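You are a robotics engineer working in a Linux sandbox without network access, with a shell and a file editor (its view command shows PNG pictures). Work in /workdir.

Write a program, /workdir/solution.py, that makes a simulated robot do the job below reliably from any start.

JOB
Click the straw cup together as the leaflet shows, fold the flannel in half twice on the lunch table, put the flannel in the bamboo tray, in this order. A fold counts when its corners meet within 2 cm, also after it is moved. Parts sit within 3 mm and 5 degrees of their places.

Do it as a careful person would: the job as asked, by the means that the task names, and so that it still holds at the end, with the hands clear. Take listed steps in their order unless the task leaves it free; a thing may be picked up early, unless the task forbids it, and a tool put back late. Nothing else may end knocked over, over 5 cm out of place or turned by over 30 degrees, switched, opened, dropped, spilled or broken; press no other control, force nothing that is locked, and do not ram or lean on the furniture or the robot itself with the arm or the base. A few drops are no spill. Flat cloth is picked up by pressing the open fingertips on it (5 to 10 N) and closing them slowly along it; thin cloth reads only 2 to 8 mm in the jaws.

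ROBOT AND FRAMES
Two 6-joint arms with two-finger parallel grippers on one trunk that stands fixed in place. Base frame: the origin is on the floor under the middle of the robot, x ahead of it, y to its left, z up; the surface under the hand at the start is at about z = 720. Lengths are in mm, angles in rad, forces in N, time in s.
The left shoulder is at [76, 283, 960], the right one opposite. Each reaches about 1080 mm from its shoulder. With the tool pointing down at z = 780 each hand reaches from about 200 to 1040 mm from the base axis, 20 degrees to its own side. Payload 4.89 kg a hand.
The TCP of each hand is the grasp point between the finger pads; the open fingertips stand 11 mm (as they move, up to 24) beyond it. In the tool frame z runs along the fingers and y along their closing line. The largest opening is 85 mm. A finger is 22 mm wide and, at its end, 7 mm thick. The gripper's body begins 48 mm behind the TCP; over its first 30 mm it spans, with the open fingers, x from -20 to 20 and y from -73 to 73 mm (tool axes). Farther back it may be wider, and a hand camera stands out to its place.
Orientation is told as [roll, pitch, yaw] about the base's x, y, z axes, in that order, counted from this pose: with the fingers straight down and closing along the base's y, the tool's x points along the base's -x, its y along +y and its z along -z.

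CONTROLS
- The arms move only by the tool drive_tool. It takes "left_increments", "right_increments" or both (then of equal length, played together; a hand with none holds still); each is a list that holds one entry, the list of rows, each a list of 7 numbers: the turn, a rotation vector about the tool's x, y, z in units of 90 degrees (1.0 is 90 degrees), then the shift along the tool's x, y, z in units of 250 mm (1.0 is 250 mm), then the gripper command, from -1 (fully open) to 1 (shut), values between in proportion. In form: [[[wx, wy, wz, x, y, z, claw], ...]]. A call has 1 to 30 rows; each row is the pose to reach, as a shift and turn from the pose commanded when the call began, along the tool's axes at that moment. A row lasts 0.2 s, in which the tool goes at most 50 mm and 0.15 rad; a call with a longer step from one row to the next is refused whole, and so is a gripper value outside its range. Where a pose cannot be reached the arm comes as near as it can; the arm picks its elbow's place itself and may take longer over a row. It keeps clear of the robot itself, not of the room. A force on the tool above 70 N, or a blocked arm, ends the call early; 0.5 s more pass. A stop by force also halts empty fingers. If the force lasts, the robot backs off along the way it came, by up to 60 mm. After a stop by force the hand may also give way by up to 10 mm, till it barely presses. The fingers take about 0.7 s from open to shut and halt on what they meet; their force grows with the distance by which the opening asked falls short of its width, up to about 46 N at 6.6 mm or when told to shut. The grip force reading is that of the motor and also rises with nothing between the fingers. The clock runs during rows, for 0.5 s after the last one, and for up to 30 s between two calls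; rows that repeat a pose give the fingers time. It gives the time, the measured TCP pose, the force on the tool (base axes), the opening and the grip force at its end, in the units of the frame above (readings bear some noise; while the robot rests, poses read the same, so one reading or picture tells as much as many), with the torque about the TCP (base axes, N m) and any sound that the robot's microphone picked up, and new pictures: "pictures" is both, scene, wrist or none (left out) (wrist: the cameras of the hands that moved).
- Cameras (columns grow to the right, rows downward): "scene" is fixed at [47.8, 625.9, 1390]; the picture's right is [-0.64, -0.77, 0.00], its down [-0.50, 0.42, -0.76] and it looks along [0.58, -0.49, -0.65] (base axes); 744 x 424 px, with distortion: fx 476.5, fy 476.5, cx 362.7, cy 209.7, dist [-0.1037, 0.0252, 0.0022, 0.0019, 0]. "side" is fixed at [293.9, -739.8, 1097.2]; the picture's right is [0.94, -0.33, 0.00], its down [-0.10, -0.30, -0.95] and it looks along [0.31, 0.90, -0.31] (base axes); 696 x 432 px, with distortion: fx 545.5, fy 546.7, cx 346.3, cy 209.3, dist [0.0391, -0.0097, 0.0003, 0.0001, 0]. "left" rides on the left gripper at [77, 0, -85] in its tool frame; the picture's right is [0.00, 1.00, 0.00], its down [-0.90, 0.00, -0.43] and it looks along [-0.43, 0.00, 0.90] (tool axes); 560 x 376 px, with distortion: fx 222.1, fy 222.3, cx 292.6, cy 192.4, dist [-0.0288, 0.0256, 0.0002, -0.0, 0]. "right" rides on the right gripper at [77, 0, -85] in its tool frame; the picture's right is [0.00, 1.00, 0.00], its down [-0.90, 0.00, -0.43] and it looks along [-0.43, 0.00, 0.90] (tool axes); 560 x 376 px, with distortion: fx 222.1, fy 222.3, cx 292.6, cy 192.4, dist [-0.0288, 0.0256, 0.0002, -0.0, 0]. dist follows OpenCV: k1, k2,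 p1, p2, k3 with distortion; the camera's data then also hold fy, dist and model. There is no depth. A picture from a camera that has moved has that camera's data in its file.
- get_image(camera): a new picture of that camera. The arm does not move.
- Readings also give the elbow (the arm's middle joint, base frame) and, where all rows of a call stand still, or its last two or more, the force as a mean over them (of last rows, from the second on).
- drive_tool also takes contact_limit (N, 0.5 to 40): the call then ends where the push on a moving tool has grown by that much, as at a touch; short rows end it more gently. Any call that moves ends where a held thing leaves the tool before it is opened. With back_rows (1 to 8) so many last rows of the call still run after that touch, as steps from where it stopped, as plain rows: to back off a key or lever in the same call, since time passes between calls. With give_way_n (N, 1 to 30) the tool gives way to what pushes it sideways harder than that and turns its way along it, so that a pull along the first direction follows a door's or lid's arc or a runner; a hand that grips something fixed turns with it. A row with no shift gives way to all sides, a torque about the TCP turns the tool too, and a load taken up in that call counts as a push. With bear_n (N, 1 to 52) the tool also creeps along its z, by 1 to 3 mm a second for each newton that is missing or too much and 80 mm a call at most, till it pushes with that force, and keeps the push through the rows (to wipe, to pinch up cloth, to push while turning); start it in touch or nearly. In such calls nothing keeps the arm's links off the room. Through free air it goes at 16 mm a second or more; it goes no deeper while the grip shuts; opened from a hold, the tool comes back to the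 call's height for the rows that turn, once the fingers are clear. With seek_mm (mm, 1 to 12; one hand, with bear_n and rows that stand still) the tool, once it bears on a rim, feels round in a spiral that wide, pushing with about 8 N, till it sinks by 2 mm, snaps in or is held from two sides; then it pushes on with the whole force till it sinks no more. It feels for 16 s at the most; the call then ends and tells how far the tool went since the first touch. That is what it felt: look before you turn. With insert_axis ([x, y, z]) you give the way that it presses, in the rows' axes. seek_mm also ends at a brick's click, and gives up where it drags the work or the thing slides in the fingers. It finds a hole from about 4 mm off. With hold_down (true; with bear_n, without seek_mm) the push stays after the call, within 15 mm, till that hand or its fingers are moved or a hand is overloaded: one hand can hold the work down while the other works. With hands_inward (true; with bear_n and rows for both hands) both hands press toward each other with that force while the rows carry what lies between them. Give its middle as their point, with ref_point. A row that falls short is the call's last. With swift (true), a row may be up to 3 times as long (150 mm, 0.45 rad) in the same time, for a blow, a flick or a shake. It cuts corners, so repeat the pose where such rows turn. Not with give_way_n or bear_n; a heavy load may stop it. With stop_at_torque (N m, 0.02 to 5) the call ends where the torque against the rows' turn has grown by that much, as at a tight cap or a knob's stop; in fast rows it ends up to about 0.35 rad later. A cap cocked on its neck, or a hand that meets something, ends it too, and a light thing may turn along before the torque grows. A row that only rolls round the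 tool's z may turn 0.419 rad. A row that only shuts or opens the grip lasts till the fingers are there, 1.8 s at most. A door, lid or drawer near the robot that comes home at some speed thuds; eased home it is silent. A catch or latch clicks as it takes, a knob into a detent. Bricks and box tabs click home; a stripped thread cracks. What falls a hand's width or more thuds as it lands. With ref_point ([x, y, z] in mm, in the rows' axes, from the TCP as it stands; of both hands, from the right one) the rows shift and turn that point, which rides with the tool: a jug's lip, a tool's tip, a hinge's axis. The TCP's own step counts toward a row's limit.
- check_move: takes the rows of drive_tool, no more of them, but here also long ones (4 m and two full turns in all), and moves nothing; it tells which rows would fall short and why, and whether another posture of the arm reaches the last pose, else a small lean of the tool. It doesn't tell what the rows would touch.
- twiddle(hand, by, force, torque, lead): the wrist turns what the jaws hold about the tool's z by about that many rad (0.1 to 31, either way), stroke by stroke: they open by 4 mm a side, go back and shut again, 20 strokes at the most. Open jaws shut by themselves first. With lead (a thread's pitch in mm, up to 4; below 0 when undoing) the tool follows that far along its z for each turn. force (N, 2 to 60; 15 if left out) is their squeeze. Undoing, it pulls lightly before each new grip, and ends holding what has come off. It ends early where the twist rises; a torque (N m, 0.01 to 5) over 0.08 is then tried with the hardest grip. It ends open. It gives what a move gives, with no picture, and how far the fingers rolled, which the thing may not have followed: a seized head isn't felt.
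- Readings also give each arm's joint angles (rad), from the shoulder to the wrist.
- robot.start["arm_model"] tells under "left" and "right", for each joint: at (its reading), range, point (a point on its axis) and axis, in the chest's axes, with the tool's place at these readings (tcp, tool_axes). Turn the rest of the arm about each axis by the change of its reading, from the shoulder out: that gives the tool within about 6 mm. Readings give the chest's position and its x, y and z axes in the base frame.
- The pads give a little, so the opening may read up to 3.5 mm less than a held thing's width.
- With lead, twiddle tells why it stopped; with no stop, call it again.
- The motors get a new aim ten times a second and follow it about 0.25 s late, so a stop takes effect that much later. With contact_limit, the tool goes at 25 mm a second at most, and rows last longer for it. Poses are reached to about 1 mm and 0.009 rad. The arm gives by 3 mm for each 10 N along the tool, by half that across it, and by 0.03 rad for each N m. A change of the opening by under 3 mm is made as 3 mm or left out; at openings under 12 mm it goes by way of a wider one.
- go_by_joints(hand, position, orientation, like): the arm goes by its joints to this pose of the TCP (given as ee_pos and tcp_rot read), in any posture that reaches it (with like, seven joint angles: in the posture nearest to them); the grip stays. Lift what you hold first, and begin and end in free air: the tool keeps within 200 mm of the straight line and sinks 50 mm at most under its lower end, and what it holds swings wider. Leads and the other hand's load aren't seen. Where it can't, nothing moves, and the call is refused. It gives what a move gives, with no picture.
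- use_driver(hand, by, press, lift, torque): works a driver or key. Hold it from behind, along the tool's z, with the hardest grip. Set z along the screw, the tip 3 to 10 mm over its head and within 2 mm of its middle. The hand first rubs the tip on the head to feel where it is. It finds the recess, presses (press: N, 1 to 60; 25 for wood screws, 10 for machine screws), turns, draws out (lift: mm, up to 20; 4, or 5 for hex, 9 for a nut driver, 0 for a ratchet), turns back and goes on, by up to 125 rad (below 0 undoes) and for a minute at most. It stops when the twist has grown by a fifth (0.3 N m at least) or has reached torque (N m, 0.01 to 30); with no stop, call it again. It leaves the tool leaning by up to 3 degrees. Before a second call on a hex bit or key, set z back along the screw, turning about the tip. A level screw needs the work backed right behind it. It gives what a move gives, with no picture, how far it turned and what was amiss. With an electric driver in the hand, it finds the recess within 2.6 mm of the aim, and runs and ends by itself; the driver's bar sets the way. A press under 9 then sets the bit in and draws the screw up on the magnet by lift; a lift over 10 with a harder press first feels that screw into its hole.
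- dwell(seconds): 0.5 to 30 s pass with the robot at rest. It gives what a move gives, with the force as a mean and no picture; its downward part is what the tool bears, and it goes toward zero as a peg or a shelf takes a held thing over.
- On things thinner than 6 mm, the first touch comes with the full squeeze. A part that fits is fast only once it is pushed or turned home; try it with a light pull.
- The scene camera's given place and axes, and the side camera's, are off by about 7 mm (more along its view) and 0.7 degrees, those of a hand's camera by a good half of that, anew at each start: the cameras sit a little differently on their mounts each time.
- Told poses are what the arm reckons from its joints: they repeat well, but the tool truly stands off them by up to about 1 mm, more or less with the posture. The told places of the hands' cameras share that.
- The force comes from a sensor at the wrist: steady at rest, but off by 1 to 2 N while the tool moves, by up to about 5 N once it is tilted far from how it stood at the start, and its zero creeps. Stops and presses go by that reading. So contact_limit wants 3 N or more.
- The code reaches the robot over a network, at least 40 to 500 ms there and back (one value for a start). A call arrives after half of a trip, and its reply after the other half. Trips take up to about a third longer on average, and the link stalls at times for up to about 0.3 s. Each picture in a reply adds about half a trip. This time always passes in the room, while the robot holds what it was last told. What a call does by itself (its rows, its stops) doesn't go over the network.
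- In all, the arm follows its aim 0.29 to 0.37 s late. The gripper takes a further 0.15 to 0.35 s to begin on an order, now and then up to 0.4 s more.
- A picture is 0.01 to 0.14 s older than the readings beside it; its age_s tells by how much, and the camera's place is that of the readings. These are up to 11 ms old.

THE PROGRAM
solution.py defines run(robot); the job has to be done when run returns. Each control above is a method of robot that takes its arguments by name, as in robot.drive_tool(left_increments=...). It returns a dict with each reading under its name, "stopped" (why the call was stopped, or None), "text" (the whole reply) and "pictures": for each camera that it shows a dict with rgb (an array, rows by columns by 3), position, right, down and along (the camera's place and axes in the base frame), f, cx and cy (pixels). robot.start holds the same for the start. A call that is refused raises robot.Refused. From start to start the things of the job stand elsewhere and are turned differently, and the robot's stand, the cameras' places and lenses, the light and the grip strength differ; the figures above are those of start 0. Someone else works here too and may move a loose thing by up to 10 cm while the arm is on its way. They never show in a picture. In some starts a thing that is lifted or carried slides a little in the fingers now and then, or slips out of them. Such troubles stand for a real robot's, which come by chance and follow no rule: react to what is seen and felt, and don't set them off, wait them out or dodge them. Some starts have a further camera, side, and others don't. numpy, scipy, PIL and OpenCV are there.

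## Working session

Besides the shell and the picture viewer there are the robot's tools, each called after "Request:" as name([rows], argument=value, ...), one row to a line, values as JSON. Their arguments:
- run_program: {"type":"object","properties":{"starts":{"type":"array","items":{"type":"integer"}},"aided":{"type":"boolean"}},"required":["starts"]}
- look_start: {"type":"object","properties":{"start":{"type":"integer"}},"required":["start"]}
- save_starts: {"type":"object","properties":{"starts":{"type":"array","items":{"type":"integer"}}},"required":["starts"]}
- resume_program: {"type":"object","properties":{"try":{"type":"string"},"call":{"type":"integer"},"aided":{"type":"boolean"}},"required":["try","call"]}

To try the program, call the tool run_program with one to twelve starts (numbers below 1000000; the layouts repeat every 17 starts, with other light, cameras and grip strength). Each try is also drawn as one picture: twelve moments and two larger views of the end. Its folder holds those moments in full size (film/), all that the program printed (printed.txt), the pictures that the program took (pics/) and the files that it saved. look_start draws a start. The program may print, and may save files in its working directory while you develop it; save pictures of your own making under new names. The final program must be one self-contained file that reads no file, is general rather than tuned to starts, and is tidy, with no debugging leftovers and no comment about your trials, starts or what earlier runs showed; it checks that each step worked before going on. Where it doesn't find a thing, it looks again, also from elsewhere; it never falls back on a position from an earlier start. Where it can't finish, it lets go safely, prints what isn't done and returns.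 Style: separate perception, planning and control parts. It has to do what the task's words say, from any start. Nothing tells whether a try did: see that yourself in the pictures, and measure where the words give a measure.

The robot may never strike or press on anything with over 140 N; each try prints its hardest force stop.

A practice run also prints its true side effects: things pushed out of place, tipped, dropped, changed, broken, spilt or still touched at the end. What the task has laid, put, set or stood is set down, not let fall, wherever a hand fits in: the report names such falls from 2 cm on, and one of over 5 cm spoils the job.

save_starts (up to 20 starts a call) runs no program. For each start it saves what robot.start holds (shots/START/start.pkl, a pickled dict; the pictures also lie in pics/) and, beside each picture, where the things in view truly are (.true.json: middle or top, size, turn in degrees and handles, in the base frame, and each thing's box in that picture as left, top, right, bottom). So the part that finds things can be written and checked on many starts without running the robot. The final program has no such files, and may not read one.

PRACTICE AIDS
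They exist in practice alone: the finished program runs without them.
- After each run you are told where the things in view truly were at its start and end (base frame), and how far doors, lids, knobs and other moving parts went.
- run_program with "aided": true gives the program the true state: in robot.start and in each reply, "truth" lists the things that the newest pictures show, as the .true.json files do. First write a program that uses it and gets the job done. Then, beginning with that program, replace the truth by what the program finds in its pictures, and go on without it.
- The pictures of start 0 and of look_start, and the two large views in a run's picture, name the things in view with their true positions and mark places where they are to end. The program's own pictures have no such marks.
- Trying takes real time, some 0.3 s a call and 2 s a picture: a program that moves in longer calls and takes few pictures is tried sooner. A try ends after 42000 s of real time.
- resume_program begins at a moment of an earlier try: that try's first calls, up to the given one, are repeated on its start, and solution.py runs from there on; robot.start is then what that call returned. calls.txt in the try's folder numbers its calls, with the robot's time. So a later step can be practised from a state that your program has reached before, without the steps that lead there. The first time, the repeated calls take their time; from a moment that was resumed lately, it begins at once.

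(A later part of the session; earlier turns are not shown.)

Request:
run_program(starts=[612,613,614,615,616,617,618,619,620,621,622,623], aided=false)

```text
start 612: the program ran to its end; ended at 651 s after 229 calls; force stops 0; side effects: none; picture: runs/055_start612/film.png
truly, at the start (base frame, mm): two-handled cup holder middle [649.0, -45.0, 756.0], turned -11.0 degrees; white cup liner middle [646.0, -169.0, 773.0], turned -93.0 degrees; purple name band middle [639.0, -264.0, 735.0], turned -93.0 degrees; blue straw middle [644.0, -342.0, 790.0], turned -93.0 degrees; yellow cup lid middle [556.0, -168.0, 742.0], turned -93.0 degrees; pink mouthpiece middle [548.0, -252.0, 743.0], turned -93.0 degrees; green straw cover middle [549.0, -322.0, 762.0], turned -93.0 degrees; flannel middle [595.0, 195.0, 738.0], its own corners [[499.0, 207.0, 723.0], [582.0, 133.0, 723.0], [771.0, 226.0, 723.0], [561.0, 301.0, 725.0]], 38% lying open; lunch table top [750.0, 100.0, 720.0], turned 180.0 degrees; cloth tray top [519.0, 421.0, 725.0], turned -70.0 degrees; bamboo tray middle [519.0, 421.0, 729.0], turned -70.0 degrees; cup parts board middle [598.0, -245.0, 742.0], turned -93.0 degrees; straw cup leaflet middle [914.0, 163.0, 853.0], turned -75.0 degrees
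truly, at the end (base frame, mm): two-handled cup holder middle [448.0, -423.0, 756.0], turned -91.0 degrees; white cup liner middle [447.0, -422.0, 773.0], turned -177.0 degrees; purple name band middle [447.0, -422.0, 773.0], turned -68.0 degrees; blue straw middle [447.0, -421.0, 799.0], turned -86.0 degrees; yellow cup lid middle [447.0, -422.0, 823.0], turned -60.0 degrees; pink mouthpiece middle [447.0, -421.0, 866.0], turned -125.0 degrees; green straw cover middle [447.0, -422.0, 855.0], turned -93.0 degrees; flannel middle [513.0, 409.0, 741.0], its own corners [[553.0, 500.0, 728.0], [538.0, 501.0, 743.0], [537.0, 487.0, 740.0], [545.0, 499.0, 734.0]], 26% lying open; lunch table top [750.0, 100.0, 720.0], turned 180.0 degrees; cloth tray top [519.0, 421.0, 725.0], turned -70.0 degrees; bamboo tray middle [519.0, 421.0, 729.0], turned -70.0 degrees; cup parts board middle [598.0, -245.0, 742.0], turned -93.0 degrees; straw cup leaflet middle [914.0, 163.0, 853.0], turned -75.0 degrees

start 613: the program ran to its end; ended at 694 s after 272 calls; force stops 0; side effects: none; picture: runs/055_start613/film.png
truly, at the start (base frame, mm): two-handled cup holder middle [673.0, -20.0, 756.0], turned 111.0 degrees; white cup liner middle [690.0, -167.0, 773.0], turned -90.0 degrees; purple name band middle [687.0, -263.0, 735.0], turned -90.0 degrees; blue straw middle [695.0, -340.0, 790.0], turned -90.0 degrees; yellow cup lid middle [600.0, -170.0, 742.0], turned -90.0 degrees; pink mouthpiece middle [595.0, -255.0, 743.0], turned -90.0 degrees; green straw cover middle [600.0, -325.0, 762.0], turned -90.0 degrees; flannel middle [645.0, 195.0, 738.0], its own corners [[549.0, 207.0, 723.0], [632.0, 133.0, 723.0], [821.0, 226.0, 723.0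], [611.0, 301.0, 725.0]], 38% lying open; lunch table top [800.0, 100.0, 720.0], turned 180.0 degrees; cloth tray top [665.0, 436.0, 725.0], turned -86.0 degrees; cup parts board middle [645.0, -245.0, 742.0], turned -90.0 degrees; bamboo tray middle [665.0, 436.0, 729.0], turned -86.0 degrees; straw cup leaflet middle [968.0, 19.0, 853.0], turned -102.0 degrees
truly, at the end (base frame, mm): two-handled cup holder middle [498.0, -418.0, 756.0], turned 89.0 degrees; white cup liner middle [498.0, -418.0, 773.0], turned -170.0 degrees; purple name band middle [498.0, -418.0, 773.0], turned -59.0 degrees; blue straw middle [498.0, -417.0, 799.0], turned -82.0 degrees; yellow cup lid middle [498.0, -418.0, 823.0], turned -59.0 degrees; pink mouthpiece middle [498.0, -417.0, 866.0], turned -48.0 degrees; green straw cover middle [498.0, -418.0, 855.0], turned -90.0 degrees; flannel middle [659.0, 430.0, 739.0], its own corners [[716.0, 500.0, 728.0], [726.0, 507.0, 748.0], [728.0, 507.0, 730.0], [711.0, 505.0, 732.0]], 26% lying open; lunch table top [800.0, 100.0, 720.0], turned 180.0 degrees; cloth tray top [665.0, 436.0, 725.0], turned -86.0 degrees; bamboo tray middle [665.0, 436.0, 729.0], turned -86.0 degrees; cup parts board middle [645.0, -245.0, 742.0], turned -90.0 degrees

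start 614: the program ran to its end; ended at 656 s after 226 calls; force stops 0; side effects: none; picture: runs/055_start614/film.png
truly, at the start (base frame, mm): two-handled cup holder middle [623.0, -55.0, 756.0], turned -2.0 degrees; white cup liner middle [590.0, -217.0, 773.0], turned -90.0 degrees; purple name band middle [587.0, -313.0, 735.0], turned -90.0 degrees; blue straw middle [595.0, -390.0, 790.0], turned -90.0 degrees; yellow cup lid middle [500.0, -220.0, 742.0], turned -90.0 degrees; pink mouthpiece middle [495.0, -305.0, 743.0], turned -90.0 degrees; green straw cover middle [500.0, -375.0, 762.0], turned -90.0 degrees; flannel middle [545.0, 143.0, 740.0], its own corners [[450.0, 157.0, 723.0], [532.0, 83.0, 723.0], [719.0, 177.0, 723.0], [507.0, 241.0, 757.0]], 35% lying open; lunch table top [700.0, 50.0, 720.0], turned -180.0 degrees; cloth tray top [563.0, 322.0, 725.0], turned -93.0 degrees; bamboo tray middle [563.0, 322.0, 729.0], turned -93.0 degrees; cup parts board middle [545.0, -295.0, 742.0], turned -90.0 degrees; straw cup leaflet middle [868.0, 147.0, 853.0], turned -104.0 degrees
truly, at the end (base frame, mm): two-handled cup holder middle [397.0, -472.0, 756.0], turned -91.0 degrees; white cup liner middle [397.0, -472.0, 773.0], turned 163.0 degrees; purple name band middle [397.0, -471.0, 773.0], turned -73.0 degrees; blue straw middle [397.0, -472.0, 799.0], turned -92.0 degrees; yellow cup lid middle [397.0, -472.0, 823.0], turned -82.0 degrees; pink mouthpiece middle [397.0, -472.0, 866.0], turned -57.0 degrees; green straw cover middle [397.0, -472.0, 855.0], turned -90.0 degrees; flannel middle [559.0, 319.0, 739.0], its own corners [[628.0, 383.0, 728.0], [621.0, 389.0, 754.0], [623.0, 391.0, 741.0], [629.0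, 389.0, 736.0]], 27% lying open; lunch table top [700.0, 50.0, 720.0], turned -180.0 degrees; cloth tray top [563.0, 322.0, 725.0], turned -93.0 degrees; bamboo tray middle [563.0, 322.0, 729.0], turned -93.0 degrees; cup parts board middle [545.0, -295.0, 742.0], turned -90.0 degrees; straw cup leaflet middle [868.0, 147.0, 853.0], turned -104.0 degrees

start 615: the program ran to its end; ended at 824 s after 265 calls; force stops 0; side effects: none; picture: runs/055_start615/film.png
truly, at the start (base frame, mm): two-handled cup holder middle [764.0, -62.0, 756.0], turned -139.0 degrees; white cup liner middle [761.0, -222.0, 773.0], turned -95.0 degrees; purple name band middle [750.0, -317.0, 735.0], turned -95.0 degrees; blue straw middle [752.0, -395.0, 790.0], turned -95.0 degrees; yellow cup lid middle [671.0, -217.0, 742.0], turned -95.0 degrees; pink mouthpiece middle [659.0, -302.0, 743.0], turned -95.0 degrees; green straw cover middle [658.0, -372.0, 762.0], turned -95.0 degrees; flannel middle [695.0, 145.0, 738.0], its own corners [[599.0, 157.0, 723.0], [682.0, 83.0, 723.0], [871.0, 177.0, 723.0], [661.0, 252.0, 725.0]], 38% lying open; lunch table top [850.0, 50.0, 720.0], turned -180.0 degrees; cloth tray top [611.0, 354.0, 725.0], turned -65.0 degrees; bamboo tray middle [611.0, 354.0, 729.0], turned -65.0 degrees; cup parts board middle [710.0, -296.0, 742.0], turned -95.0 degrees
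truly, at the end (base frame, mm): two-handled cup holder middle [545.0, -480.0, 756.0], turned -89.0 degrees; white cup liner middle [545.0, -481.0, 773.0], turned -170.0 degrees; purple name band middle [545.0, -481.0, 773.0], turned 113.0 degrees; blue straw middle [545.0, -330.0, 726.0], turned 31.0 degrees; yellow cup lid middle [545.0, -481.0, 823.0], turned -82.0 degrees; pink mouthpiece middle [659.0, -302.0, 743.0], turned -95.0 degrees; green straw cover middle [658.0, -372.0, 762.0], turned -95.0 degrees; flannel middle [617.0, 356.0, 740.0], its own corners [[647.0, 438.0, 728.0], [652.0, 451.0, 749.0], [659.0, 452.0, 734.0], [646.0, 444.0, 733.0]], 27% lying open; lunch table top [850.0, 50.0, 720.0], turned -180.0 degrees; cloth tray top [613.0, 357.0, 725.0], turned -65.0 degrees; bamboo tray middle [613.0, 357.0, 729.0], turned -65.0 degrees; cup parts board middle [710.0, -296.0, 742.0], turned -95.0 degrees
Not done: click the cup together (the straw is not on the cup).

start 616: the program ran to its end; ended at 715 s after 249 calls; force stops 0; side effects: none; picture: runs/055_start616/film.png
truly, at the start (base frame, mm): two-handled cup holder middle [733.0, -114.0, 756.0], turned 162.0 degrees; white cup liner middle [740.0, -267.0, 773.0], turned -90.0 degrees; purple name band middle [737.0, -363.0, 735.0], turned -90.0 degrees; blue straw middle [745.0, -440.0, 790.0], turned -90.0 degrees; yellow cup lid middle [650.0, -270.0, 742.0], turned -90.0 degrees; pink mouthpiece middle [586.0, -273.0, 728.0], turned -20.0 degrees; green straw cover middle [650.0, -425.0, 762.0], turned -90.0 degrees; flannel middle [695.0, 95.0, 738.0], its own corners [[599.0, 107.0, 723.0], [682.0, 33.0, 723.0], [871.0, 127.0, 723.0], [661.0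, 202.0, 725.0]], 38% lying open; lunch table top [850.0, 0.0, 720.0], turned -180.0 degrees; cloth tray top [611.0, 342.0, 725.0], turned -60.0 degrees; cup parts board middle [695.0, -345.0, 742.0], turned -90.0 degrees; bamboo tray middle [611.0, 342.0, 729.0], turned -60.0 degrees; straw cup leaflet middle [1030.0, 22.0, 853.0], turned -110.0 degrees
truly, at the end (base frame, mm): two-handled cup holder middle [546.0, -519.0, 756.0], turned 90.0 degrees; white cup liner middle [546.0, -519.0, 773.0], turned 163.0 degrees; purple name band middle [546.0, -519.0, 773.0], turned -71.0 degrees; blue straw middle [473.0, -301.0, 726.0], turned -167.0 degrees; yellow cup lid middle [546.0, -519.0, 823.0], turned -80.0 degrees; pink mouthpiece middle [586.0, -273.0, 728.0], turned -20.0 degrees; green straw cover middle [650.0, -425.0, 762.0], turned -90.0 degrees; flannel middle [609.0, 339.0, 740.0], its own corners [[633.0, 431.0, 728.0], [629.0, 431.0, 751.0], [637.0, 434.0, 740.0], [631.0, 434.0, 734.0]], 26% lying open; lunch table top [850.0, 0.0, 720.0], turned -180.0 degrees; cloth tray top [611.0, 342.0, 725.0], turned -60.0 degrees; bamboo tray middle [611.0, 342.0, 729.0], turned -60.0 degrees; cup parts board middle [695.0, -345.0, 742.0], turned -90.0 degrees
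Not done: click the cup together (the straw is not on the cup).

start 617: the program ran to its end; ended at 633 s after 235 calls; force stops 0; side effects: none; picture: runs/055_start617/film.png
truly, at the start (base frame, mm): two-handled cup holder middle [703.0, -32.0, 756.0], turned 85.0 degrees; white cup liner middle [746.0, -168.0, 773.0], turned -94.0 degrees; purple name band middle [736.0, -263.0, 735.0], turned -94.0 degrees; blue straw middle [739.0, -341.0, 790.0], turned -94.0 degrees; yellow cup lid middle [656.0, -165.0, 742.0], turned -94.0 degrees; pink mouthpiece middle [645.0, -249.0, 743.0], turned -94.0 degrees; green straw cover middle [645.0, -319.0, 762.0], turned -94.0 degrees; flannel middle [696.0, 194.0, 739.0], its own corners [[600.0, 207.0, 723.0], [682.0, 133.0, 723.0], [871.0, 224.0, 723.0], [663.0, 288.0, 757.0]], 36% lying open; lunch table top [850.0, 100.0, 720.0], turned 180.0 degrees; cloth tray top [705.0, 381.0, 725.0], turned -86.0 degrees; bamboo tray middle [705.0, 381.0, 729.0], turned -86.0 degrees; cup parts board middle [696.0, -243.0, 742.0], turned -94.0 degrees
truly, at the end (base frame, mm): two-handled cup holder middle [548.0, -425.0, 756.0], turned 90.0 degrees; white cup liner middle [547.0, -425.0, 773.0], turned 178.0 degrees; purple name band middle [548.0, -425.0, 773.0], turned -70.0 degrees; blue straw middle [547.0, -425.0, 799.0], turned -90.0 degrees; yellow cup lid middle [547.0, -425.0, 823.0], turned -65.0 degrees; pink mouthpiece middle [547.0, -425.0, 866.0], turned -66.0 degrees; green straw cover middle [547.0, -425.0, 855.0], turned -96.0 degrees; flannel middle [704.0, 382.0, 740.0], its own corners [[767.0, 455.0, 728.0], [758.0, 460.0, 752.0], [758.0, 460.0, 742.0], [767.0,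 457.0, 741.0]], 26% lying open; lunch table top [850.0, 100.0, 720.0], turned 180.0 degrees; cloth tray top [705.0, 381.0, 725.0], turned -86.0 degrees; bamboo tray middle [705.0, 381.0, 729.0], turned -86.0 degrees; cup parts board middle [696.0, -243.0, 742.0], turned -94.0 degrees; straw cup leaflet middle [1005.0, 68.0, 853.0], turned -102.0 degrees

start 618: the program ran to its end; ended at 703 s after 247 calls; force stops 0; side effects: none; picture: runs/055_start618/film.png
truly, at the start (base frame, mm): two-handled cup holder middle [713.0, -18.0, 756.0], turned 83.0 degrees; white cup liner middle [745.0, -168.0, 773.0], turned -84.0 degrees; purple name band middle [751.0, -263.0, 735.0], turned -84.0 degrees; blue straw middle [767.0, -339.0, 790.0], turned -84.0 degrees; yellow cup lid middle [656.0, -179.0, 742.0], turned -84.0 degrees; pink mouthpiece middle [577.0, -191.0, 728.0], turned -60.0 degrees; green straw cover middle [671.0, -334.0, 762.0], turned -84.0 degrees; flannel middle [695.0, 195.0, 738.0], its own corners [[599.0, 207.0, 723.0], [682.0, 133.0, 723.0], [871.0, 226.0, 723.0], [665.0, 300.0, 724.0]], 37% lying open; lunch table top [850.0, 100.0, 720.0], turned 180.0 degrees; cloth tray top [651.0, 406.0, 725.0], turned -83.0 degrees; bamboo tray middle [651.0, 406.0, 729.0], turned -83.0 degrees; cup parts board middle [708.0, -250.0, 742.0], turned -84.0 degrees
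truly, at the end (base frame, mm): two-handled cup holder middle [548.0, -432.0, 756.0], turned 90.0 degrees; white cup liner middle [548.0, -432.0, 773.0], turned -171.0 degrees; purple name band middle [548.0, -431.0, 773.0], turned -78.0 degrees; blue straw middle [548.0, -431.0, 799.0], turned -80.0 degrees; yellow cup lid middle [548.0, -432.0, 823.0], turned -62.0 degrees; pink mouthpiece middle [548.0, -431.0, 866.0], turned 92.0 degrees; green straw cover middle [548.0, -432.0, 855.0], turned 10.0 degrees; flannel middle [642.0, 413.0, 740.0], its own corners [[697.0, 490.0, 728.0], [701.0, 493.0, 747.0], [701.0, 485.0, 739.0], [697.0, 491.0, 734.0]], 26% lying open; lunch table top [850.0, 100.0, 720.0], turned 180.0 degrees; cloth tray top [651.0, 406.0, 725.0], turned -83.0 degrees; bamboo tray middle [651.0, 406.0, 729.0], turned -83.0 degrees; cup parts board middle [708.0, -250.0, 742.0], turned -84.0 degrees; straw cup leaflet middle [1029.0, 120.0, 853.0], turned -104.0 degrees

start 619: the program ran to its end; ended at 867 s after 317 calls; force stops 0; side effects: none; picture: runs/055_start619/film.png
truly, at the start (base frame, mm): two-handled cup holder middle [690.0, -163.0, 756.0], turned 174.0 degrees; white cup liner middle [690.0, -317.0, 773.0], turned -90.0 degrees; purple name band middle [731.0, -418.0, 734.0], turned -90.0 degrees; blue straw middle [695.0, -490.0, 790.0], turned -90.0 degrees; yellow cup lid middle [600.0, -320.0, 742.0], turned -90.0 degrees; pink mouthpiece middle [755.0, -325.0, 728.0], turned -67.0 degrees; green straw cover middle [600.0, -475.0, 762.0], turned -90.0 degrees; flannel middle [646.0, 39.0, 741.0], its own corners [[523.0, 43.0, 729.0], [632.0, -13.0, 723.0], [795.0, 11.0, 724.0], [627.0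, 156.0, 728.0]], 34% lying open; lunch table top [800.0, -50.0, 720.0], turned -180.0 degrees; cloth tray top [647.0, 211.0, 725.0], turned -78.0 degrees; cup parts board middle [645.0, -395.0, 742.0], turned -90.0 degrees; bamboo tray middle [647.0, 211.0, 729.0], turned -78.0 degrees
truly, at the end (base frame, mm): two-handled cup holder middle [497.0, -570.0, 756.0], turned 90.0 degrees; white cup liner middle [496.0, -570.0, 773.0], turned -175.0 degrees; purple name band middle [497.0, -570.0, 773.0], turned 20.0 degrees; blue straw middle [497.0, -570.0, 799.0], turned -75.0 degrees; yellow cup lid middle [496.0, -570.0, 823.0], turned -169.0 degrees; pink mouthpiece middle [497.0, -570.0, 866.0], turned -98.0 degrees; green straw cover middle [496.0, -570.0, 855.0], turned -15.0 degrees; flannel middle [642.0, 216.0, 741.0], its own corners [[702.0, 292.0, 728.0], [687.0, 295.0, 756.0], [681.0, 296.0, 740.0], [696.0, 297.0, 735.0]], 26% lying open; lunch table top [800.0, -50.0, 720.0], turned -180.0 degrees; cloth tray top [647.0, 211.0, 725.0], turned -78.0 degrees; bamboo tray middle [647.0, 211.0, 729.0], turned -78.0 degrees; cup parts board middle [645.0, -395.0, 742.0], turned -90.0 degrees; straw cup leaflet middle [975.0, -120.0, 853.0], turned -103.0 degrees

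start 620: the program ran to its end; ended at 748 s after 242 calls; force stops 0; side effects: none; picture: runs/055_start620/film.png
truly, at the start (base frame, mm): two-handled cup holder middle [749.0, 29.0, 756.0], turned -30.0 degrees; white cup liner middle [738.0, -119.0, 773.0], turned -91.0 degrees; purple name band middle [734.0, -215.0, 735.0], turned -91.0 degrees; blue straw middle [742.0, -292.0, 790.0], turned -91.0 degrees; yellow cup lid middle [648.0, -121.0, 742.0], turned -91.0 degrees; pink mouthpiece middle [642.0, -206.0, 743.0], turned -91.0 degrees; green straw cover middle [647.0, -276.0, 762.0], turned -91.0 degrees; flannel middle [696.0, 244.0, 739.0], its own corners [[599.0, 256.0, 723.0], [682.0, 183.0, 723.0], [871.0, 275.0, 723.0], [661.0, 351.0, 725.0]], 38% lying open; lunch table top [850.0, 150.0, 720.0], turned 180.0 degrees; cloth tray top [711.0, 452.0, 725.0], turned -101.0 degrees; cup parts board middle [693.0, -196.0, 742.0], turned -91.0 degrees; bamboo tray middle [711.0, 452.0, 729.0], turned -101.0 degrees
truly, at the end (base frame, mm): two-handled cup holder middle [547.0, -370.0, 756.0], turned -91.0 degrees; white cup liner middle [548.0, -369.0, 773.0], turned -175.0 degrees; purple name band middle [548.0, -370.0, 773.0], turned -1.0 degrees; blue straw middle [547.0, -369.0, 799.0], turned -105.0 degrees; yellow cup lid middle [548.0, -369.0, 823.0], turned -98.0 degrees; pink mouthpiece middle [547.0, -369.0, 866.0], turned -51.0 degrees; green straw cover middle [548.0, -369.0, 855.0], turned -91.0 degrees; flannel middle [703.0, 451.0, 738.0], its own corners [[771.0, 515.0, 728.0], [779.0, 513.0, 747.0], [788.0, 505.0, 736.0], [776.0, 513.0, 734.0]], 27% lying open; lunch table top [850.0, 150.0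, 720.0], turned 180.0 degrees; cloth tray top [711.0, 452.0, 725.0], turned -101.0 degrees; bamboo tray middle [711.0, 452.0, 729.0], turned -101.0 degrees; cup parts board middle [693.0, -196.0, 742.0], turned -91.0 degrees; straw cup leaflet middle [1020.0, 261.0, 853.0], turned -108.0 degrees

start 621: the program ran to its end; ended at 696 s after 250 calls; force stops 0; side effects: none; picture: runs/055_start621/film.png
truly, at the start (base frame, mm): two-handled cup holder middle [707.0, -201.0, 756.0], turned -3.0 degrees; white cup liner middle [687.0, -318.0, 773.0], turned -92.0 degrees; purple name band middle [681.0, -414.0, 735.0], turned -92.0 degrees; blue straw middle [686.0, -491.0, 790.0], turned -92.0 degrees; yellow cup lid middle [597.0, -318.0, 742.0], turned -92.0 degrees; pink mouthpiece middle [589.0, -403.0, 743.0], turned -92.0 degrees; green straw cover middle [592.0, -473.0, 762.0], turned -92.0 degrees; flannel middle [645.0, 45.0, 738.0], its own corners [[549.0, 57.0, 723.0], [632.0, -17.0, 723.0], [821.0, 76.0, 723.0], [611.0, 151.0, 725.0]], 38% lying open; lunch table top [800.0, -50.0, 720.0], turned 180.0 degrees; cloth tray top [546.0, 285.0, 725.0], turned -93.0 degrees; cup parts board middle [639.0, -394.0, 742.0], turned -92.0 degrees; bamboo tray middle [546.0, 285.0, 729.0], turned -93.0 degrees
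truly, at the end (base frame, mm): two-handled cup holder middle [496.0, -575.0, 756.0], turned -92.0 degrees; white cup liner middle [495.0, -575.0, 773.0], turned 164.0 degrees; purple name band middle [496.0, -575.0, 773.0], turned -75.0 degrees; blue straw middle [496.0, -576.0, 799.0], turned -99.0 degrees; yellow cup lid middle [495.0, -575.0, 823.0], turned -77.0 degrees; pink mouthpiece middle [496.0, -576.0, 866.0], turned -57.0 degrees; green straw cover middle [495.0, -575.0, 855.0], turned -108.0 degrees; flannel middle [544.0, 280.0, 742.0], its own corners [[610.0, 346.0, 728.0], [605.0, 352.0, 755.0], [605.0, 351.0, 740.0], [612.0, 347.0, 734.0]], 26% lying open; lunch table top [800.0, -50.0, 720.0], turned 180.0 degrees; cloth tray top [546.0, 285.0, 725.0], turned -93.0 degrees; bamboo tray middle [546.0, 285.0, 729.0], turned -93.0 degrees; cup parts board middle [639.0, -394.0, 742.0], turned -92.0 degrees

start 622: the program ran to its end; ended at 686 s after 231 calls; force stops 0; side effects: none; picture: runs/055_start622/film.png
truly, at the start (base frame, mm): two-handled cup holder middle [752.0, -77.0, 756.0], turned -5.0 degrees; white cup liner middle [800.0, -220.0, 769.0], turned 107.0 degrees; purple name band middle [737.0, -313.0, 735.0], turned -90.0 degrees; blue straw middle [745.0, -390.0, 790.0], turned -90.0 degrees; yellow cup lid middle [650.0, -220.0, 742.0], turned -90.0 degrees; pink mouthpiece middle [645.0, -305.0, 743.0], turned -90.0 degrees; green straw cover middle [650.0, -375.0, 762.0], turned -90.0 degrees; flannel middle [695.0, 145.0, 739.0], its own corners [[599.0, 156.0, 723.0], [682.0, 83.0, 723.0], [870.0, 173.0, 723.0], [658.0, 243.0, 744.0]], 37% lying open; lunch table top [850.0, 50.0, 720.0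], turned 180.0 degrees; cloth tray top [637.0, 355.0, 725.0], turned -103.0 degrees; cup parts board middle [695.0, -295.0, 742.0], turned -90.0 degrees; bamboo tray middle [637.0, 355.0, 729.0], turned -103.0 degrees
truly, at the end (base frame, mm): two-handled cup holder middle [546.0, -473.0, 756.0], turned -90.0 degrees; white cup liner middle [546.0, -474.0, 773.0], turned 16.0 degrees; purple name band middle [545.0, -474.0, 773.0], turned -75.0 degrees; blue straw middle [545.0, -474.0, 799.0], turned -75.0 degrees; yellow cup lid middle [546.0, -474.0, 823.0], turned -80.0 degrees; pink mouthpiece middle [545.0, -474.0, 866.0], turned -54.0 degrees; green straw cover middle [546.0, -474.0, 855.0], turned -90.0 degrees; flannel middle [649.0, 350.0, 740.0], its own corners [[594.0, 431.0, 728.0], [593.0, 419.0, 746.0], [593.0, 430.0, 740.0], [589.0, 431.0, 735.0]], 26% lying open; lunch table top [850.0, 50.0, 720.0], turned 180.0 degrees; cloth tray top [637.0, 355.0, 725.0], turned -103.0 degrees; bamboo tray middle [637.0, 355.0, 729.0], turned -103.0 degrees; cup parts board middle [695.0, -295.0, 742.0], turned -90.0 degrees; straw cup leaflet middle [1033.0, 112.0, 853.0], turned -80.0 degrees

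start 623: the program ran to its end; ended at 625 s after 243 calls; force stops 0; side effects: none; picture: runs/055_start623/film.png
truly, at the start (base frame, mm): two-handled cup holder middle [714.0, -121.0, 756.0], turned 93.0 degrees; white cup liner middle [740.0, -267.0, 773.0], turned -90.0 degrees; purple name band middle [737.0, -363.0, 735.0], turned -90.0 degrees; blue straw middle [745.0, -440.0, 790.0], turned -90.0 degrees; yellow cup lid middle [650.0, -270.0, 742.0], turned -90.0 degrees; pink mouthpiece middle [645.0, -355.0, 743.0], turned -90.0 degrees; green straw cover middle [650.0, -425.0, 762.0], turned -90.0 degrees; flannel middle [695.0, 95.0, 738.0], its own corners [[599.0, 107.0, 723.0], [682.0, 33.0, 723.0], [871.0, 127.0, 723.0], [661.0, 202.0, 725.0]], 38% lying open; lunch table top [850.0, 0.0, 720.0], turned -180.0 degrees; cloth tray top [718.0, 350.0, 725.0], turned -112.0 degrees; cup parts board middle [695.0, -345.0, 742.0], turned -90.0 degrees; bamboo tray middle [718.0, 350.0, 729.0], turned -112.0 degrees; straw cup leaflet middle [1015.0, -1.0, 853.0], turned -80.0 degrees
truly, at the end (base frame, mm): two-handled cup holder middle [548.0, -521.0, 756.0], turned 90.0 degrees; white cup liner middle [548.0, -521.0, 773.0], turned 163.0 degrees; purple name band middle [547.0, -521.0, 773.0], turned -80.0 degrees; blue straw middle [549.0, -521.0, 799.0], turned -92.0 degrees; yellow cup lid middle [548.0, -521.0, 823.0], turned -80.0 degrees; pink mouthpiece middle [549.0, -521.0, 866.0], turned -170.0 degrees; green straw cover middle [548.0, -521.0, 855.0], turned -89.0 degrees; flannel middle [715.0, 347.0, 741.0], its own corners [[681.0, 436.0, 728.0], [673.0, 429.0, 759.0], [673.0, 434.0, 741.0], [676.0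, 436.0, 733.0]], 25% lying open; lunch table top [850.0, 0.0, 720.0], turned -180.0 degrees; cloth tray top [718.0, 350.0, 725.0], turned -112.0 degrees; bamboo tray middle [718.0, 350.0, 729.0], turned -112.0 degrees; cup parts board middle [695.0, -345.0, 742.0], turned -90.0 degrees; straw cup leaflet middle [1015.0, -1.0, 853.0], turned -80.0 degrees
```

```bash
cd /workdir && ls runs | tail -14 && for s in 615 616; do echo == $s; cat runs/055_start$s/printed.txt; ls runs/055_start$s; ls runs/055_start$s/pics | wc -l; done
```

```text
054_start437
054_start449
055_start612
055_start613
055_start614
055_start615
055_start616
055_start617
055_start618
055_start619
055_start620
055_start621
055_start622
055_start623
== 615
Not done: click the cup together (the straw is not on the cup).
calls.txt
film
film.png
pics
printed.txt
solution.py
156
== 616
Not done: click the cup together (the straw is not on the cup).
calls.txt
film
film.png
pics
printed.txt
solution.py
140
```

```bash
cd /workdir && cat src/h_cup.py
```

```text
# ---------------------------------------------------------------------------
# The job: the cup
# ---------------------------------------------------------------------------

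class Lookout:
    """The right hand's camera keeps the scene up to date."""

    POSTS = ((600, -210, 0, 0), (600, -210, 0, 25), (520, -480, 0, 15), (650, -50, 30, 10), (600, -350, -70, 10))

    def __init__(self, rig, scene):
        self.rig, self.arm, self.scene = rig, rig.right, scene
        self.ruled_out = {}     # by kind: a place where it has just been missed

    def overviews(self):
        """Ever more pictures from high up."""
        views = []
        for x, y, yaw, lean in self.POSTS:
            way = Way(np.array([x, y, 335.0]), leaned(pointing_down(yaw), towards(yaw), lean))
            views.append(self.arm.look(*self.arm.over_to(way)))
            yield views

    def views_around(self, middle, height):
        arm = self.arm
        ways = [camera_above(middle - .18 * height * towards(yaw), height, yaw)
                for yaw in heading(middle - arm.base) + np.array([-90, 0, 90])]
        return [arm.look(*arm.over_to(way, height - 85)) for way in ways]

    def search(self, kind, views):
        scene = self.scene
        if kind is HOLDER and scene.in_cup:
            face = search_seated(scene.cup_face, views, scene.may_hold_a_part)
            return face and Body(HOLDER, at(face.foot, 0), Z)
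        missed = self.ruled_out.get(kind)
        return search(kind, views, lambda place: scene.may_hold_a_part(place)
                      and (missed is None or distance(place, missed) > 20), scene.bodies.get(kind))

    def search_widely(self, kind):
        for views in self.overviews():
            body = self.search(kind, views[-1:])
            if body:
                return body
        raise Trouble(f'the {kind.name} is nowhere to be seen')

    def survey(self):
        """Find the table's edge, the parts and the board; then gauge the table's height and the camera."""
        scene = self.scene
        for views in self.overviews():
            if len(views) > 1:
                scene.edge = scene.edge or find_table_edge(views[-1])
            if scene.edge and len(views) > 1:
                found = {kind: scene.bodies.get(kind) or self.search(kind, views[-2:]) for kind in (HOLDER,) + PARTS}
                scene.bodies = {kind: body for kind, body in found.items() if body}
                if len(scene.bodies) > 3:
                    middle = np.median([body.foot for body in scene.bodies.values()], 0)
                    scene.board = find_rectangle(views, BOARD_SIDES, at(middle, BOARD_THICKNESS), 130)
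                if scene.board and len(scene.bodies) == len(found):
                    break
        if not scene.board or HOLDER not in scene.bodies:
            raise Trouble('the holder or the board with the parts is nowhere to be seen')
        self.gauge_table()
        self.gauge_camera()
        scene.edge = find_table_edge(views[1]) or scene.edge

    def gauge_table(self):
        arm, spot = self.arm, assembly_spot(self.scene)
        arm.go(*arm.over_to(Way(at(spot, 50), pointing_down(0), 14)))
        if not arm.touch(at(spot, 0), 4):
            raise Trouble('the table is not where it was seen')
        level = arm.tcp[2] - finger_reach(arm.gap)
        if abs(level) > 2.5:
            self.rig.set_table_level(level)

    def gauge_camera(self):
        """Views from three sides tell how the camera sits on the hand, and just where the parts are."""
        scene = self.scene
        views = self.views_around(np.mean([body.foot for body in scene.bodies.values()], 0), 275)
        self.note_board(views)
        for _ in range(2):
            seen = [self.search(kind, views) for kind in (HOLDER,) + PARTS]
            guesses = [settled(body, scene.sure_level(body)) for body in seen if body]
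            if len(guesses) < 3:
                guesses = [settled(body, scene.sure_level(body)) for body in scene.bodies.values()]
            scene.bodies.update({body.kind: body for body in fit(guesses, views, calibrate=True)})
        scene.handles = handle_heading(scene.bodies[HOLDER], views)
        self.note_board(views)

    def note_board(self, views):
        scene = self.scene
        scene.move_board(find_rectangle(views, BOARD_SIDES, scene.board.centre, 110) or scene.board)
        straw = scene.bodies.get(STRAW)
        if straw and straw.tilt < 20 and STRAW not in scene.in_cup:
            scene.stand = at(straw.point(STAND_TOP - BOARD_THICKNESS), 0)

    def take_stock(self):
        """After things have moved: find the cup, the loose parts and the board anew."""
        scene = self.scene
        views = self.views_around((2 * scene.board.centre + scene.cup) / 3, 330)
        scene.bodies[HOLDER] = self.search(HOLDER, views) or self.search_widely(HOLDER)
        for kind in PARTS[len(scene.in_cup):]:
            body = self.search(kind, views)
            if body:
                scene.bodies[kind] = body
        scene.handles = handle_heading(scene.bodies[HOLDER], views)
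        if scene.in_cup:
            scene.place_cup(scene.cup)
        self.note_board(views)

    def close_views(self, body):
        """From either side of the part, and from where the hand comes down on it."""
        arm, scene = self.arm, self.scene
        grasp, obstacles = plan_grasp(scene, body, arm.base, arm.yaw), scene.obstacles()
        axes = pointing_down(attitude(grasp.axes, heading(body.foot - arm.base))[1])
        places = [body.middle + axes @ offset for offset in ([-45, 42, 0], [-45, -42, 0], [0, 0, 0])]
        level = max([90] + [passing_height(obstacles, a, b, 30) for a, b in zip(places, places[1:])])
        crossing = max(level, passing_height(obstacles, arm.aim.place, places[0], 45))
        return [arm.look(*arm.over_to(Way(at(place, level), axes, max(body.kind.opening, 60)), height))
                for place, height in zip(places, (crossing, level, level))]

    def look_closely(self, kind):
        """Find a loose part from just above it; where it has gone, follow it."""
        scene = self.scene
        self.ruled_out = {}
        for _ in range(4):
            if kind not in scene.bodies:
                scene.bodies[kind] = self.search_widely(kind)
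            body = scene.bodies[kind]
            views = self.close_views(body)
            found = search(kind, views, lambda place: distance(place, body.middle) < 40, body)
            if found and distance(found.middle, body.middle) < 20:
                scene.bodies[kind], = fit([settled(found)], views, (2, 1.2))
                if kind is HOLDER:
                    scene.handles = handle_heading(found, views)
                self.ruled_out = {}
                return scene.bodies[kind]
            if not found and kind is not HOLDER:
                self.ruled_out = {kind: scene.bodies.pop(kind).middle}
            self.take_stock()
        raise Trouble(f'the {kind.name} cannot be found from near by')

    def is_still_there(self, body):
        view = self.arm.look()
        seen, = fit([Guess(body, (3, 3, 0), (1, 1, 1))], [view], (4, 2, 1.2))
        return distance(seen.middle, body.middle) < 3 and agreement(seen, [view]) > .2

    def sight_cup(self, kind, axes_for_cup, below):
        """Find a part of the cup with the camera right above it; gives the picture.

        The hand or its load reaches so far below the TCP.
        """
        arm, scene = self.arm, self.scene
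        lowest = kind.grip_at - 2 if kind is STRAW else kind.hidden
        for _ in range(3):
            axes = axes_for_cup()
            obstacles = scene.obstacles()
            place = scene.cup - axes @ CAMERA_PLACE
            level = max(scene.cup_top + 18 + below, passing_height(obstacles, place, scene.cup, below + 6))
            crossing = max(level, passing_height(obstacles, arm.aim.place, place, below + 6))
            view = arm.look(*arm.over_to(Way(at(place, level), axes), crossing), step=30)
            body, = fit([Guess(scene.bodies[kind], (8, 8, 0), lowest=lowest)], [view], (4, 2, 1.2))
            if agreement(body, [view], lowest) > .22 and distance(body.foot, scene.cup) < 5:
                scene.place_cup(body.foot)
                return view
            scene.place_cup((self.search(HOLDER, [view]) or self.search_widely(HOLDER)).foot)
            scene.handles = handle_heading(scene.bodies[HOLDER], [view])
        raise Trouble(f'the {kind.name} is not to be seen in the cup')

    def check_cup(self, kind):
        self.arm.go(Way(opening=WIDE_OPEN))
        self.sight_cup(kind, lambda: pointing_down(self.arm.yaw), 24)


class CupJob:
    """The right hand moves the holder off the flannel's strip of table and builds the cup in it."""

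    MATE = {LINER: HOLDER, BAND: LINER, LID: LINER, STRAW: LID, MOUTHPIECE: STRAW, COVER: LID}

    def __init__(self, rig, scene, lookout):
        self.rig, self.arm, self.scene, self.lookout = rig, rig.right, scene, lookout

    def reach_for(self, kind):
        """Bring the open fingers round a loose part; gives the part and the grasp."""
        arm, scene = self.arm, self.scene
        for _ in range(3):
            body = self.lookout.look_closely(kind)
            grasp = plan_grasp(scene, body, arm.base, arm.yaw)
            level = max(arm.aim.place[2], grasp.place[2] + 30) + (50 if body.tilt > 5 else 0)
            above = grasp.place + grasp.axes[:, 2] * (level - grasp.place[2]) / grasp.axes[2, 2]
            arm.go(*arm.over_to(grasp._replace(place=above), level), step=30)
            if not arm.touch(grasp.place, 6, step=5) and self.lookout.is_still_there(body):
                return body, grasp
            arm.go(Way(above), step=25)
            self.lookout.take_stock()
        raise Trouble(f'the {kind.name} does not stay where it is seen')

    def holds(self, kind):
        return abs(self.arm.gap - kind.grip_width) < 3

    def move_holder(self):
        """Carry the empty holder by a handle to the assembly spot."""
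        arm, scene = self.arm, self.scene
        for _ in range(3):
            holder, _ = self.reach_for(HOLDER)
            arm.go(Way(opening=0), hold=1, lenient=True)
            self.check_hold(HOLDER)
            spot, obstacles = assembly_spot(scene), scene.obstacles(HOLDER)
            corner = np.array([spot[0], holder.foot[1], 0])
            level = max(passing_height(obstacles, a, b, 0) for a, b in ((holder.foot, corner), (corner, spot)))
            yaws = np.linspace(arm.yaw, np.copysign(90, arm.yaw), 5)
            arm.go(by_the_handle(at(holder.foot, level), yaws[0]), *(by_the_handle(at(corner, level), y) for y in yaws),
                   by_the_handle(at(spot, level), yaws[-1]), by_the_handle(at(spot, 12), yaws[-1]), step=30)
            self.check_hold(HOLDER)
            arm.touch(by_the_handle(at(spot, -2), yaws[-1]).place, 4, step=3)
            arm.go(Way(opening=HOLDER.opening), lenient=True)
            scene.bodies[HOLDER], scene.handles = Body(HOLDER, spot, Z), 90.0
            if distance(self.lookout.look_closely(HOLDER).foot, spot) < 60:
                return
        raise Trouble('the holder cannot be carried aside')

    def lay_aside(self, body, held):
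        """Carry a held, lying part to where the holder first stood, and lay it with its top end toward the robot."""
        arm, scene = self.arm, self.scene
        spot, below = scene.free_spot, arm.aim.place[2] - scene.level(body.middle)[0]
        level = passing_height(scene.obstacles(body.kind), body.middle, spot, below + 6, radius=90)
        spin = np.clip(wrap(arm.yaw + 180 - heading(body.axis)), -130, 130) - arm.yaw
        arm.go(arm.risen(level), Way(at(spot, level), turn(Z, spin) @ arm.aim.axes),
               Way(at(spot, below + 14)), step=30)
        arm.touch(at(spot, below - 3), 4, step=3)
        scene.bodies[body.kind] = held.carried(arm.tcp, arm.tool_axes)
        arm.go(Way(opening=min(arm.gap + 20, WIDE_OPEN)), hold=2, lenient=True)

    def pick_up(self, kind):
        """Gives the part in the tool frame, and the grasp."""
        arm = self.arm
        for _ in range(3):
            body, grasp = self.reach_for(kind)
            arm.go(Way(opening=0), hold=1, lenient=True)
            held = body.seen_from(arm.tcp, arm.tool_axes)
            if arm.laden and body.lying and angle_between(grasp.axes[:, 2], -Z) < 1:
                self.lay_aside(body, held)
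            elif self.holds(kind):
                axis = unit(held.axis * [1, 0, 1])
                return Body(kind, held.point(kind.grip_at) * [1, 0, 1] - axis * kind.grip_at, axis), grasp
            else:
                break
        raise Trouble(f'the {kind.name} is not between the fingers')

    def bring_over_cup(self, held):
        """Carry the part to the cup and look at both; gives the part in the tool frame anew."""
        arm, scene, kind = self.arm, self.scene, held.kind
        if angle_between(held.axis, -Z) < 30:
            view = self.lookout.sight_cup(self.MATE[kind], lambda: fitting_attitudes(scene, held, arm.base)[0],
                                          held.foot[2])
        else:
            level = scene.cup_top + 50 + kind.grip_at
            arm.go(arm.risen(level), step=25)
            for axes in fitting_attitudes(scene, held, arm.base):
                ways = [Way(at(scene.cup, z) - axes @ held.foot, axes) for z in (level - kind.grip_at, kind.seat - 8)]
                if arm.can_reach(*ways):
                    break
            else:
                raise Trouble(f'the arm cannot hold the {kind.name} upright over the cup')
            view = arm.look(ways[0], step=30)
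        self.check_hold(kind)
        return fit_in_hand(held, view)

    def check_hold(self, kind):
        if not self.holds(kind):
            raise Trouble(f'the {kind.name} has slipped out of the fingers')

    def upright_over_cup(self, held, z):
        """The pose that holds a part upright with its foot at this height over the cup's middle."""
        axis = self.arm.aim.axes @ held.axis
        axes = turn(np.cross(axis, Z), angle_between(axis, Z)) @ self.arm.aim.axes
        return Way(at(self.scene.cup, z) - axes @ held.foot, axes)

    def aim_straw(self, held):
        """Just above the lid, one picture shows both the straw's tip and the hole."""
        view = self.arm.look(self.upright_over_cup(held, STRAW.entry + 9), step=15)
        lid, = fit([Guess(self.scene.bodies[LID], (2, 2, 0))], [view], (2, 1.2))
        self.scene.place_cup(lid.foot)
        return fit_in_hand(held, view)

    def lower_into_cup(self, held):
        """Tells whether the part went past the rim that it enters."""
        arm, kind = self.arm, held.kind

        def entered():
            return (arm.tcp + arm.tool_axes @ held.foot)[2] < kind.entry - min(.35 * (kind.entry - kind.seat), 7)

        def sink():
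            return arm.touch(at(arm.aim.place, self.upright_over_cup(held, kind.seat - 12).place[2]), 9, step=4)

        hover = self.upright_over_cup(held, self.scene.cup_top + 16)
        arm.go(hover._replace(place=at(hover.place, arm.aim.place[2])), hover, step=25)
        if kind is STRAW:
            held = self.aim_straw(held)
        start = self.upright_over_cup(held, kind.entry + 4)
        if not arm.go(start, step=5, contact_limit=5):
            arm.centre(held.foot, self.scene.cup)
            if kind is STRAW:
                arm.tap_for_hole(start.place[2] - 4)
            elif not sink():
                raise Trouble(f'the {kind.name} met nothing where the cup should be')
        if not entered() and kind is not STRAW:
            arm.feel_for_hole()
        if entered() and arm.force[2] < 4:
            sink()
        self.check_hold(kind)
        return entered()

    def press_from_above(self, kind, done):
        """Push a part that sits loosely in the cup home with the fingertips on its top."""
        arm, scene = self.arm, self.scene
        rim = max(r for r, h in kind.section if h == kind.height)
        gap = 2 * rim - 9 if rim > 20 else 0
        top = kind.seat + kind.height + finger_reach(gap)
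        axes = pointing_down(nearest_yaw(towards(scene.handles + 90), 0))
        arm.go(*arm.over_to(Way(at(scene.cup, top + 22), axes, gap), top + 60), hold=1)
        resting = arm.force[2]
        if not arm.touch(at(scene.cup, top - 15), 6):
            raise Trouble(f'the {kind.name} is not on the cup')
        arm.press(CLICK_FORCE if kind.clicks else SEATING_FORCE, resting, done)
        standing_out = arm.tcp[2] - top
        arm.shift(40 * Z)
        if standing_out > 3 and not done():
            raise Trouble(f'the {kind.name} does not go home')

    def insert(self, kind, clicked):
        """Fetch a part and push it into the cup; tells whether that has brought it home."""
        arm, scene = self.arm, self.scene
        if kind not in scene.bodies or scene.bodies[kind].lying:
            self.lookout.check_cup(self.MATE[kind])
        held, grasp = self.pick_up(kind)
        del scene.bodies[kind]
        try:
            for remaining in (2, 1, 0):
                held = self.bring_over_cup(held)
                resting = arm.force[2]
                if self.lower_into_cup(held) or clicked():
                    break
                arm.shift(25 * Z, step=15)
                if not remaining:
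                    raise Trouble(f'the {kind.name} catches on the rim')
        except Trouble:
            if arm.laden:
                self.take_back(kind, grasp)
            raise
        upright = angle_between(held.axis, -Z) < 30
        arm.press(SIDEWAYS_FORCE if not upright else CLICK_FORCE if kind.clicks else SEATING_FORCE, resting, clicked)
        scene.in_cup.append(kind)
        scene.place_cup(scene.cup)
        arm.go(Way(opening=kind.opening), hold=1, lenient=True)
        away = -arm.aim.axes[:, 2] * (kind.height - kind.grip_at + 15 if upright else kind.radius + 25)
        arm.go(Way(arm.aim.place + away), Way(arm.aim.place + away + (0 if upright else 80) * Z), step=20)
        return clicked() or upright and not kind.clicks

    def take_back(self, kind, grasp):
        """After a mishap: bring a part that is still held above its old place, where it can be set down."""
        level = self.scene.cup_top + kind.grip_at + 50
        self.arm.go(*self.arm.over_to(Way(at(grasp.place, level), grasp.axes), level), step=30, lenient=True)

    def add(self, kind):
        clicks = self.rig.clicks

        def clicked():
            return self.rig.clicks > clicks

        if kind in self.scene.in_cup or not self.insert(kind, clicked):
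            self.press_from_above(kind, clicked)

    def clear_the_strip(self):
        persist(self.rig, self.move_holder, 5, self.lookout.take_stock)

    def assemble(self):
        for kind in PARTS:
            persist(self.rig, partial(self.add, kind), 6, self.lookout.take_stock)
        self.lookout.check_cup(COVER)
```

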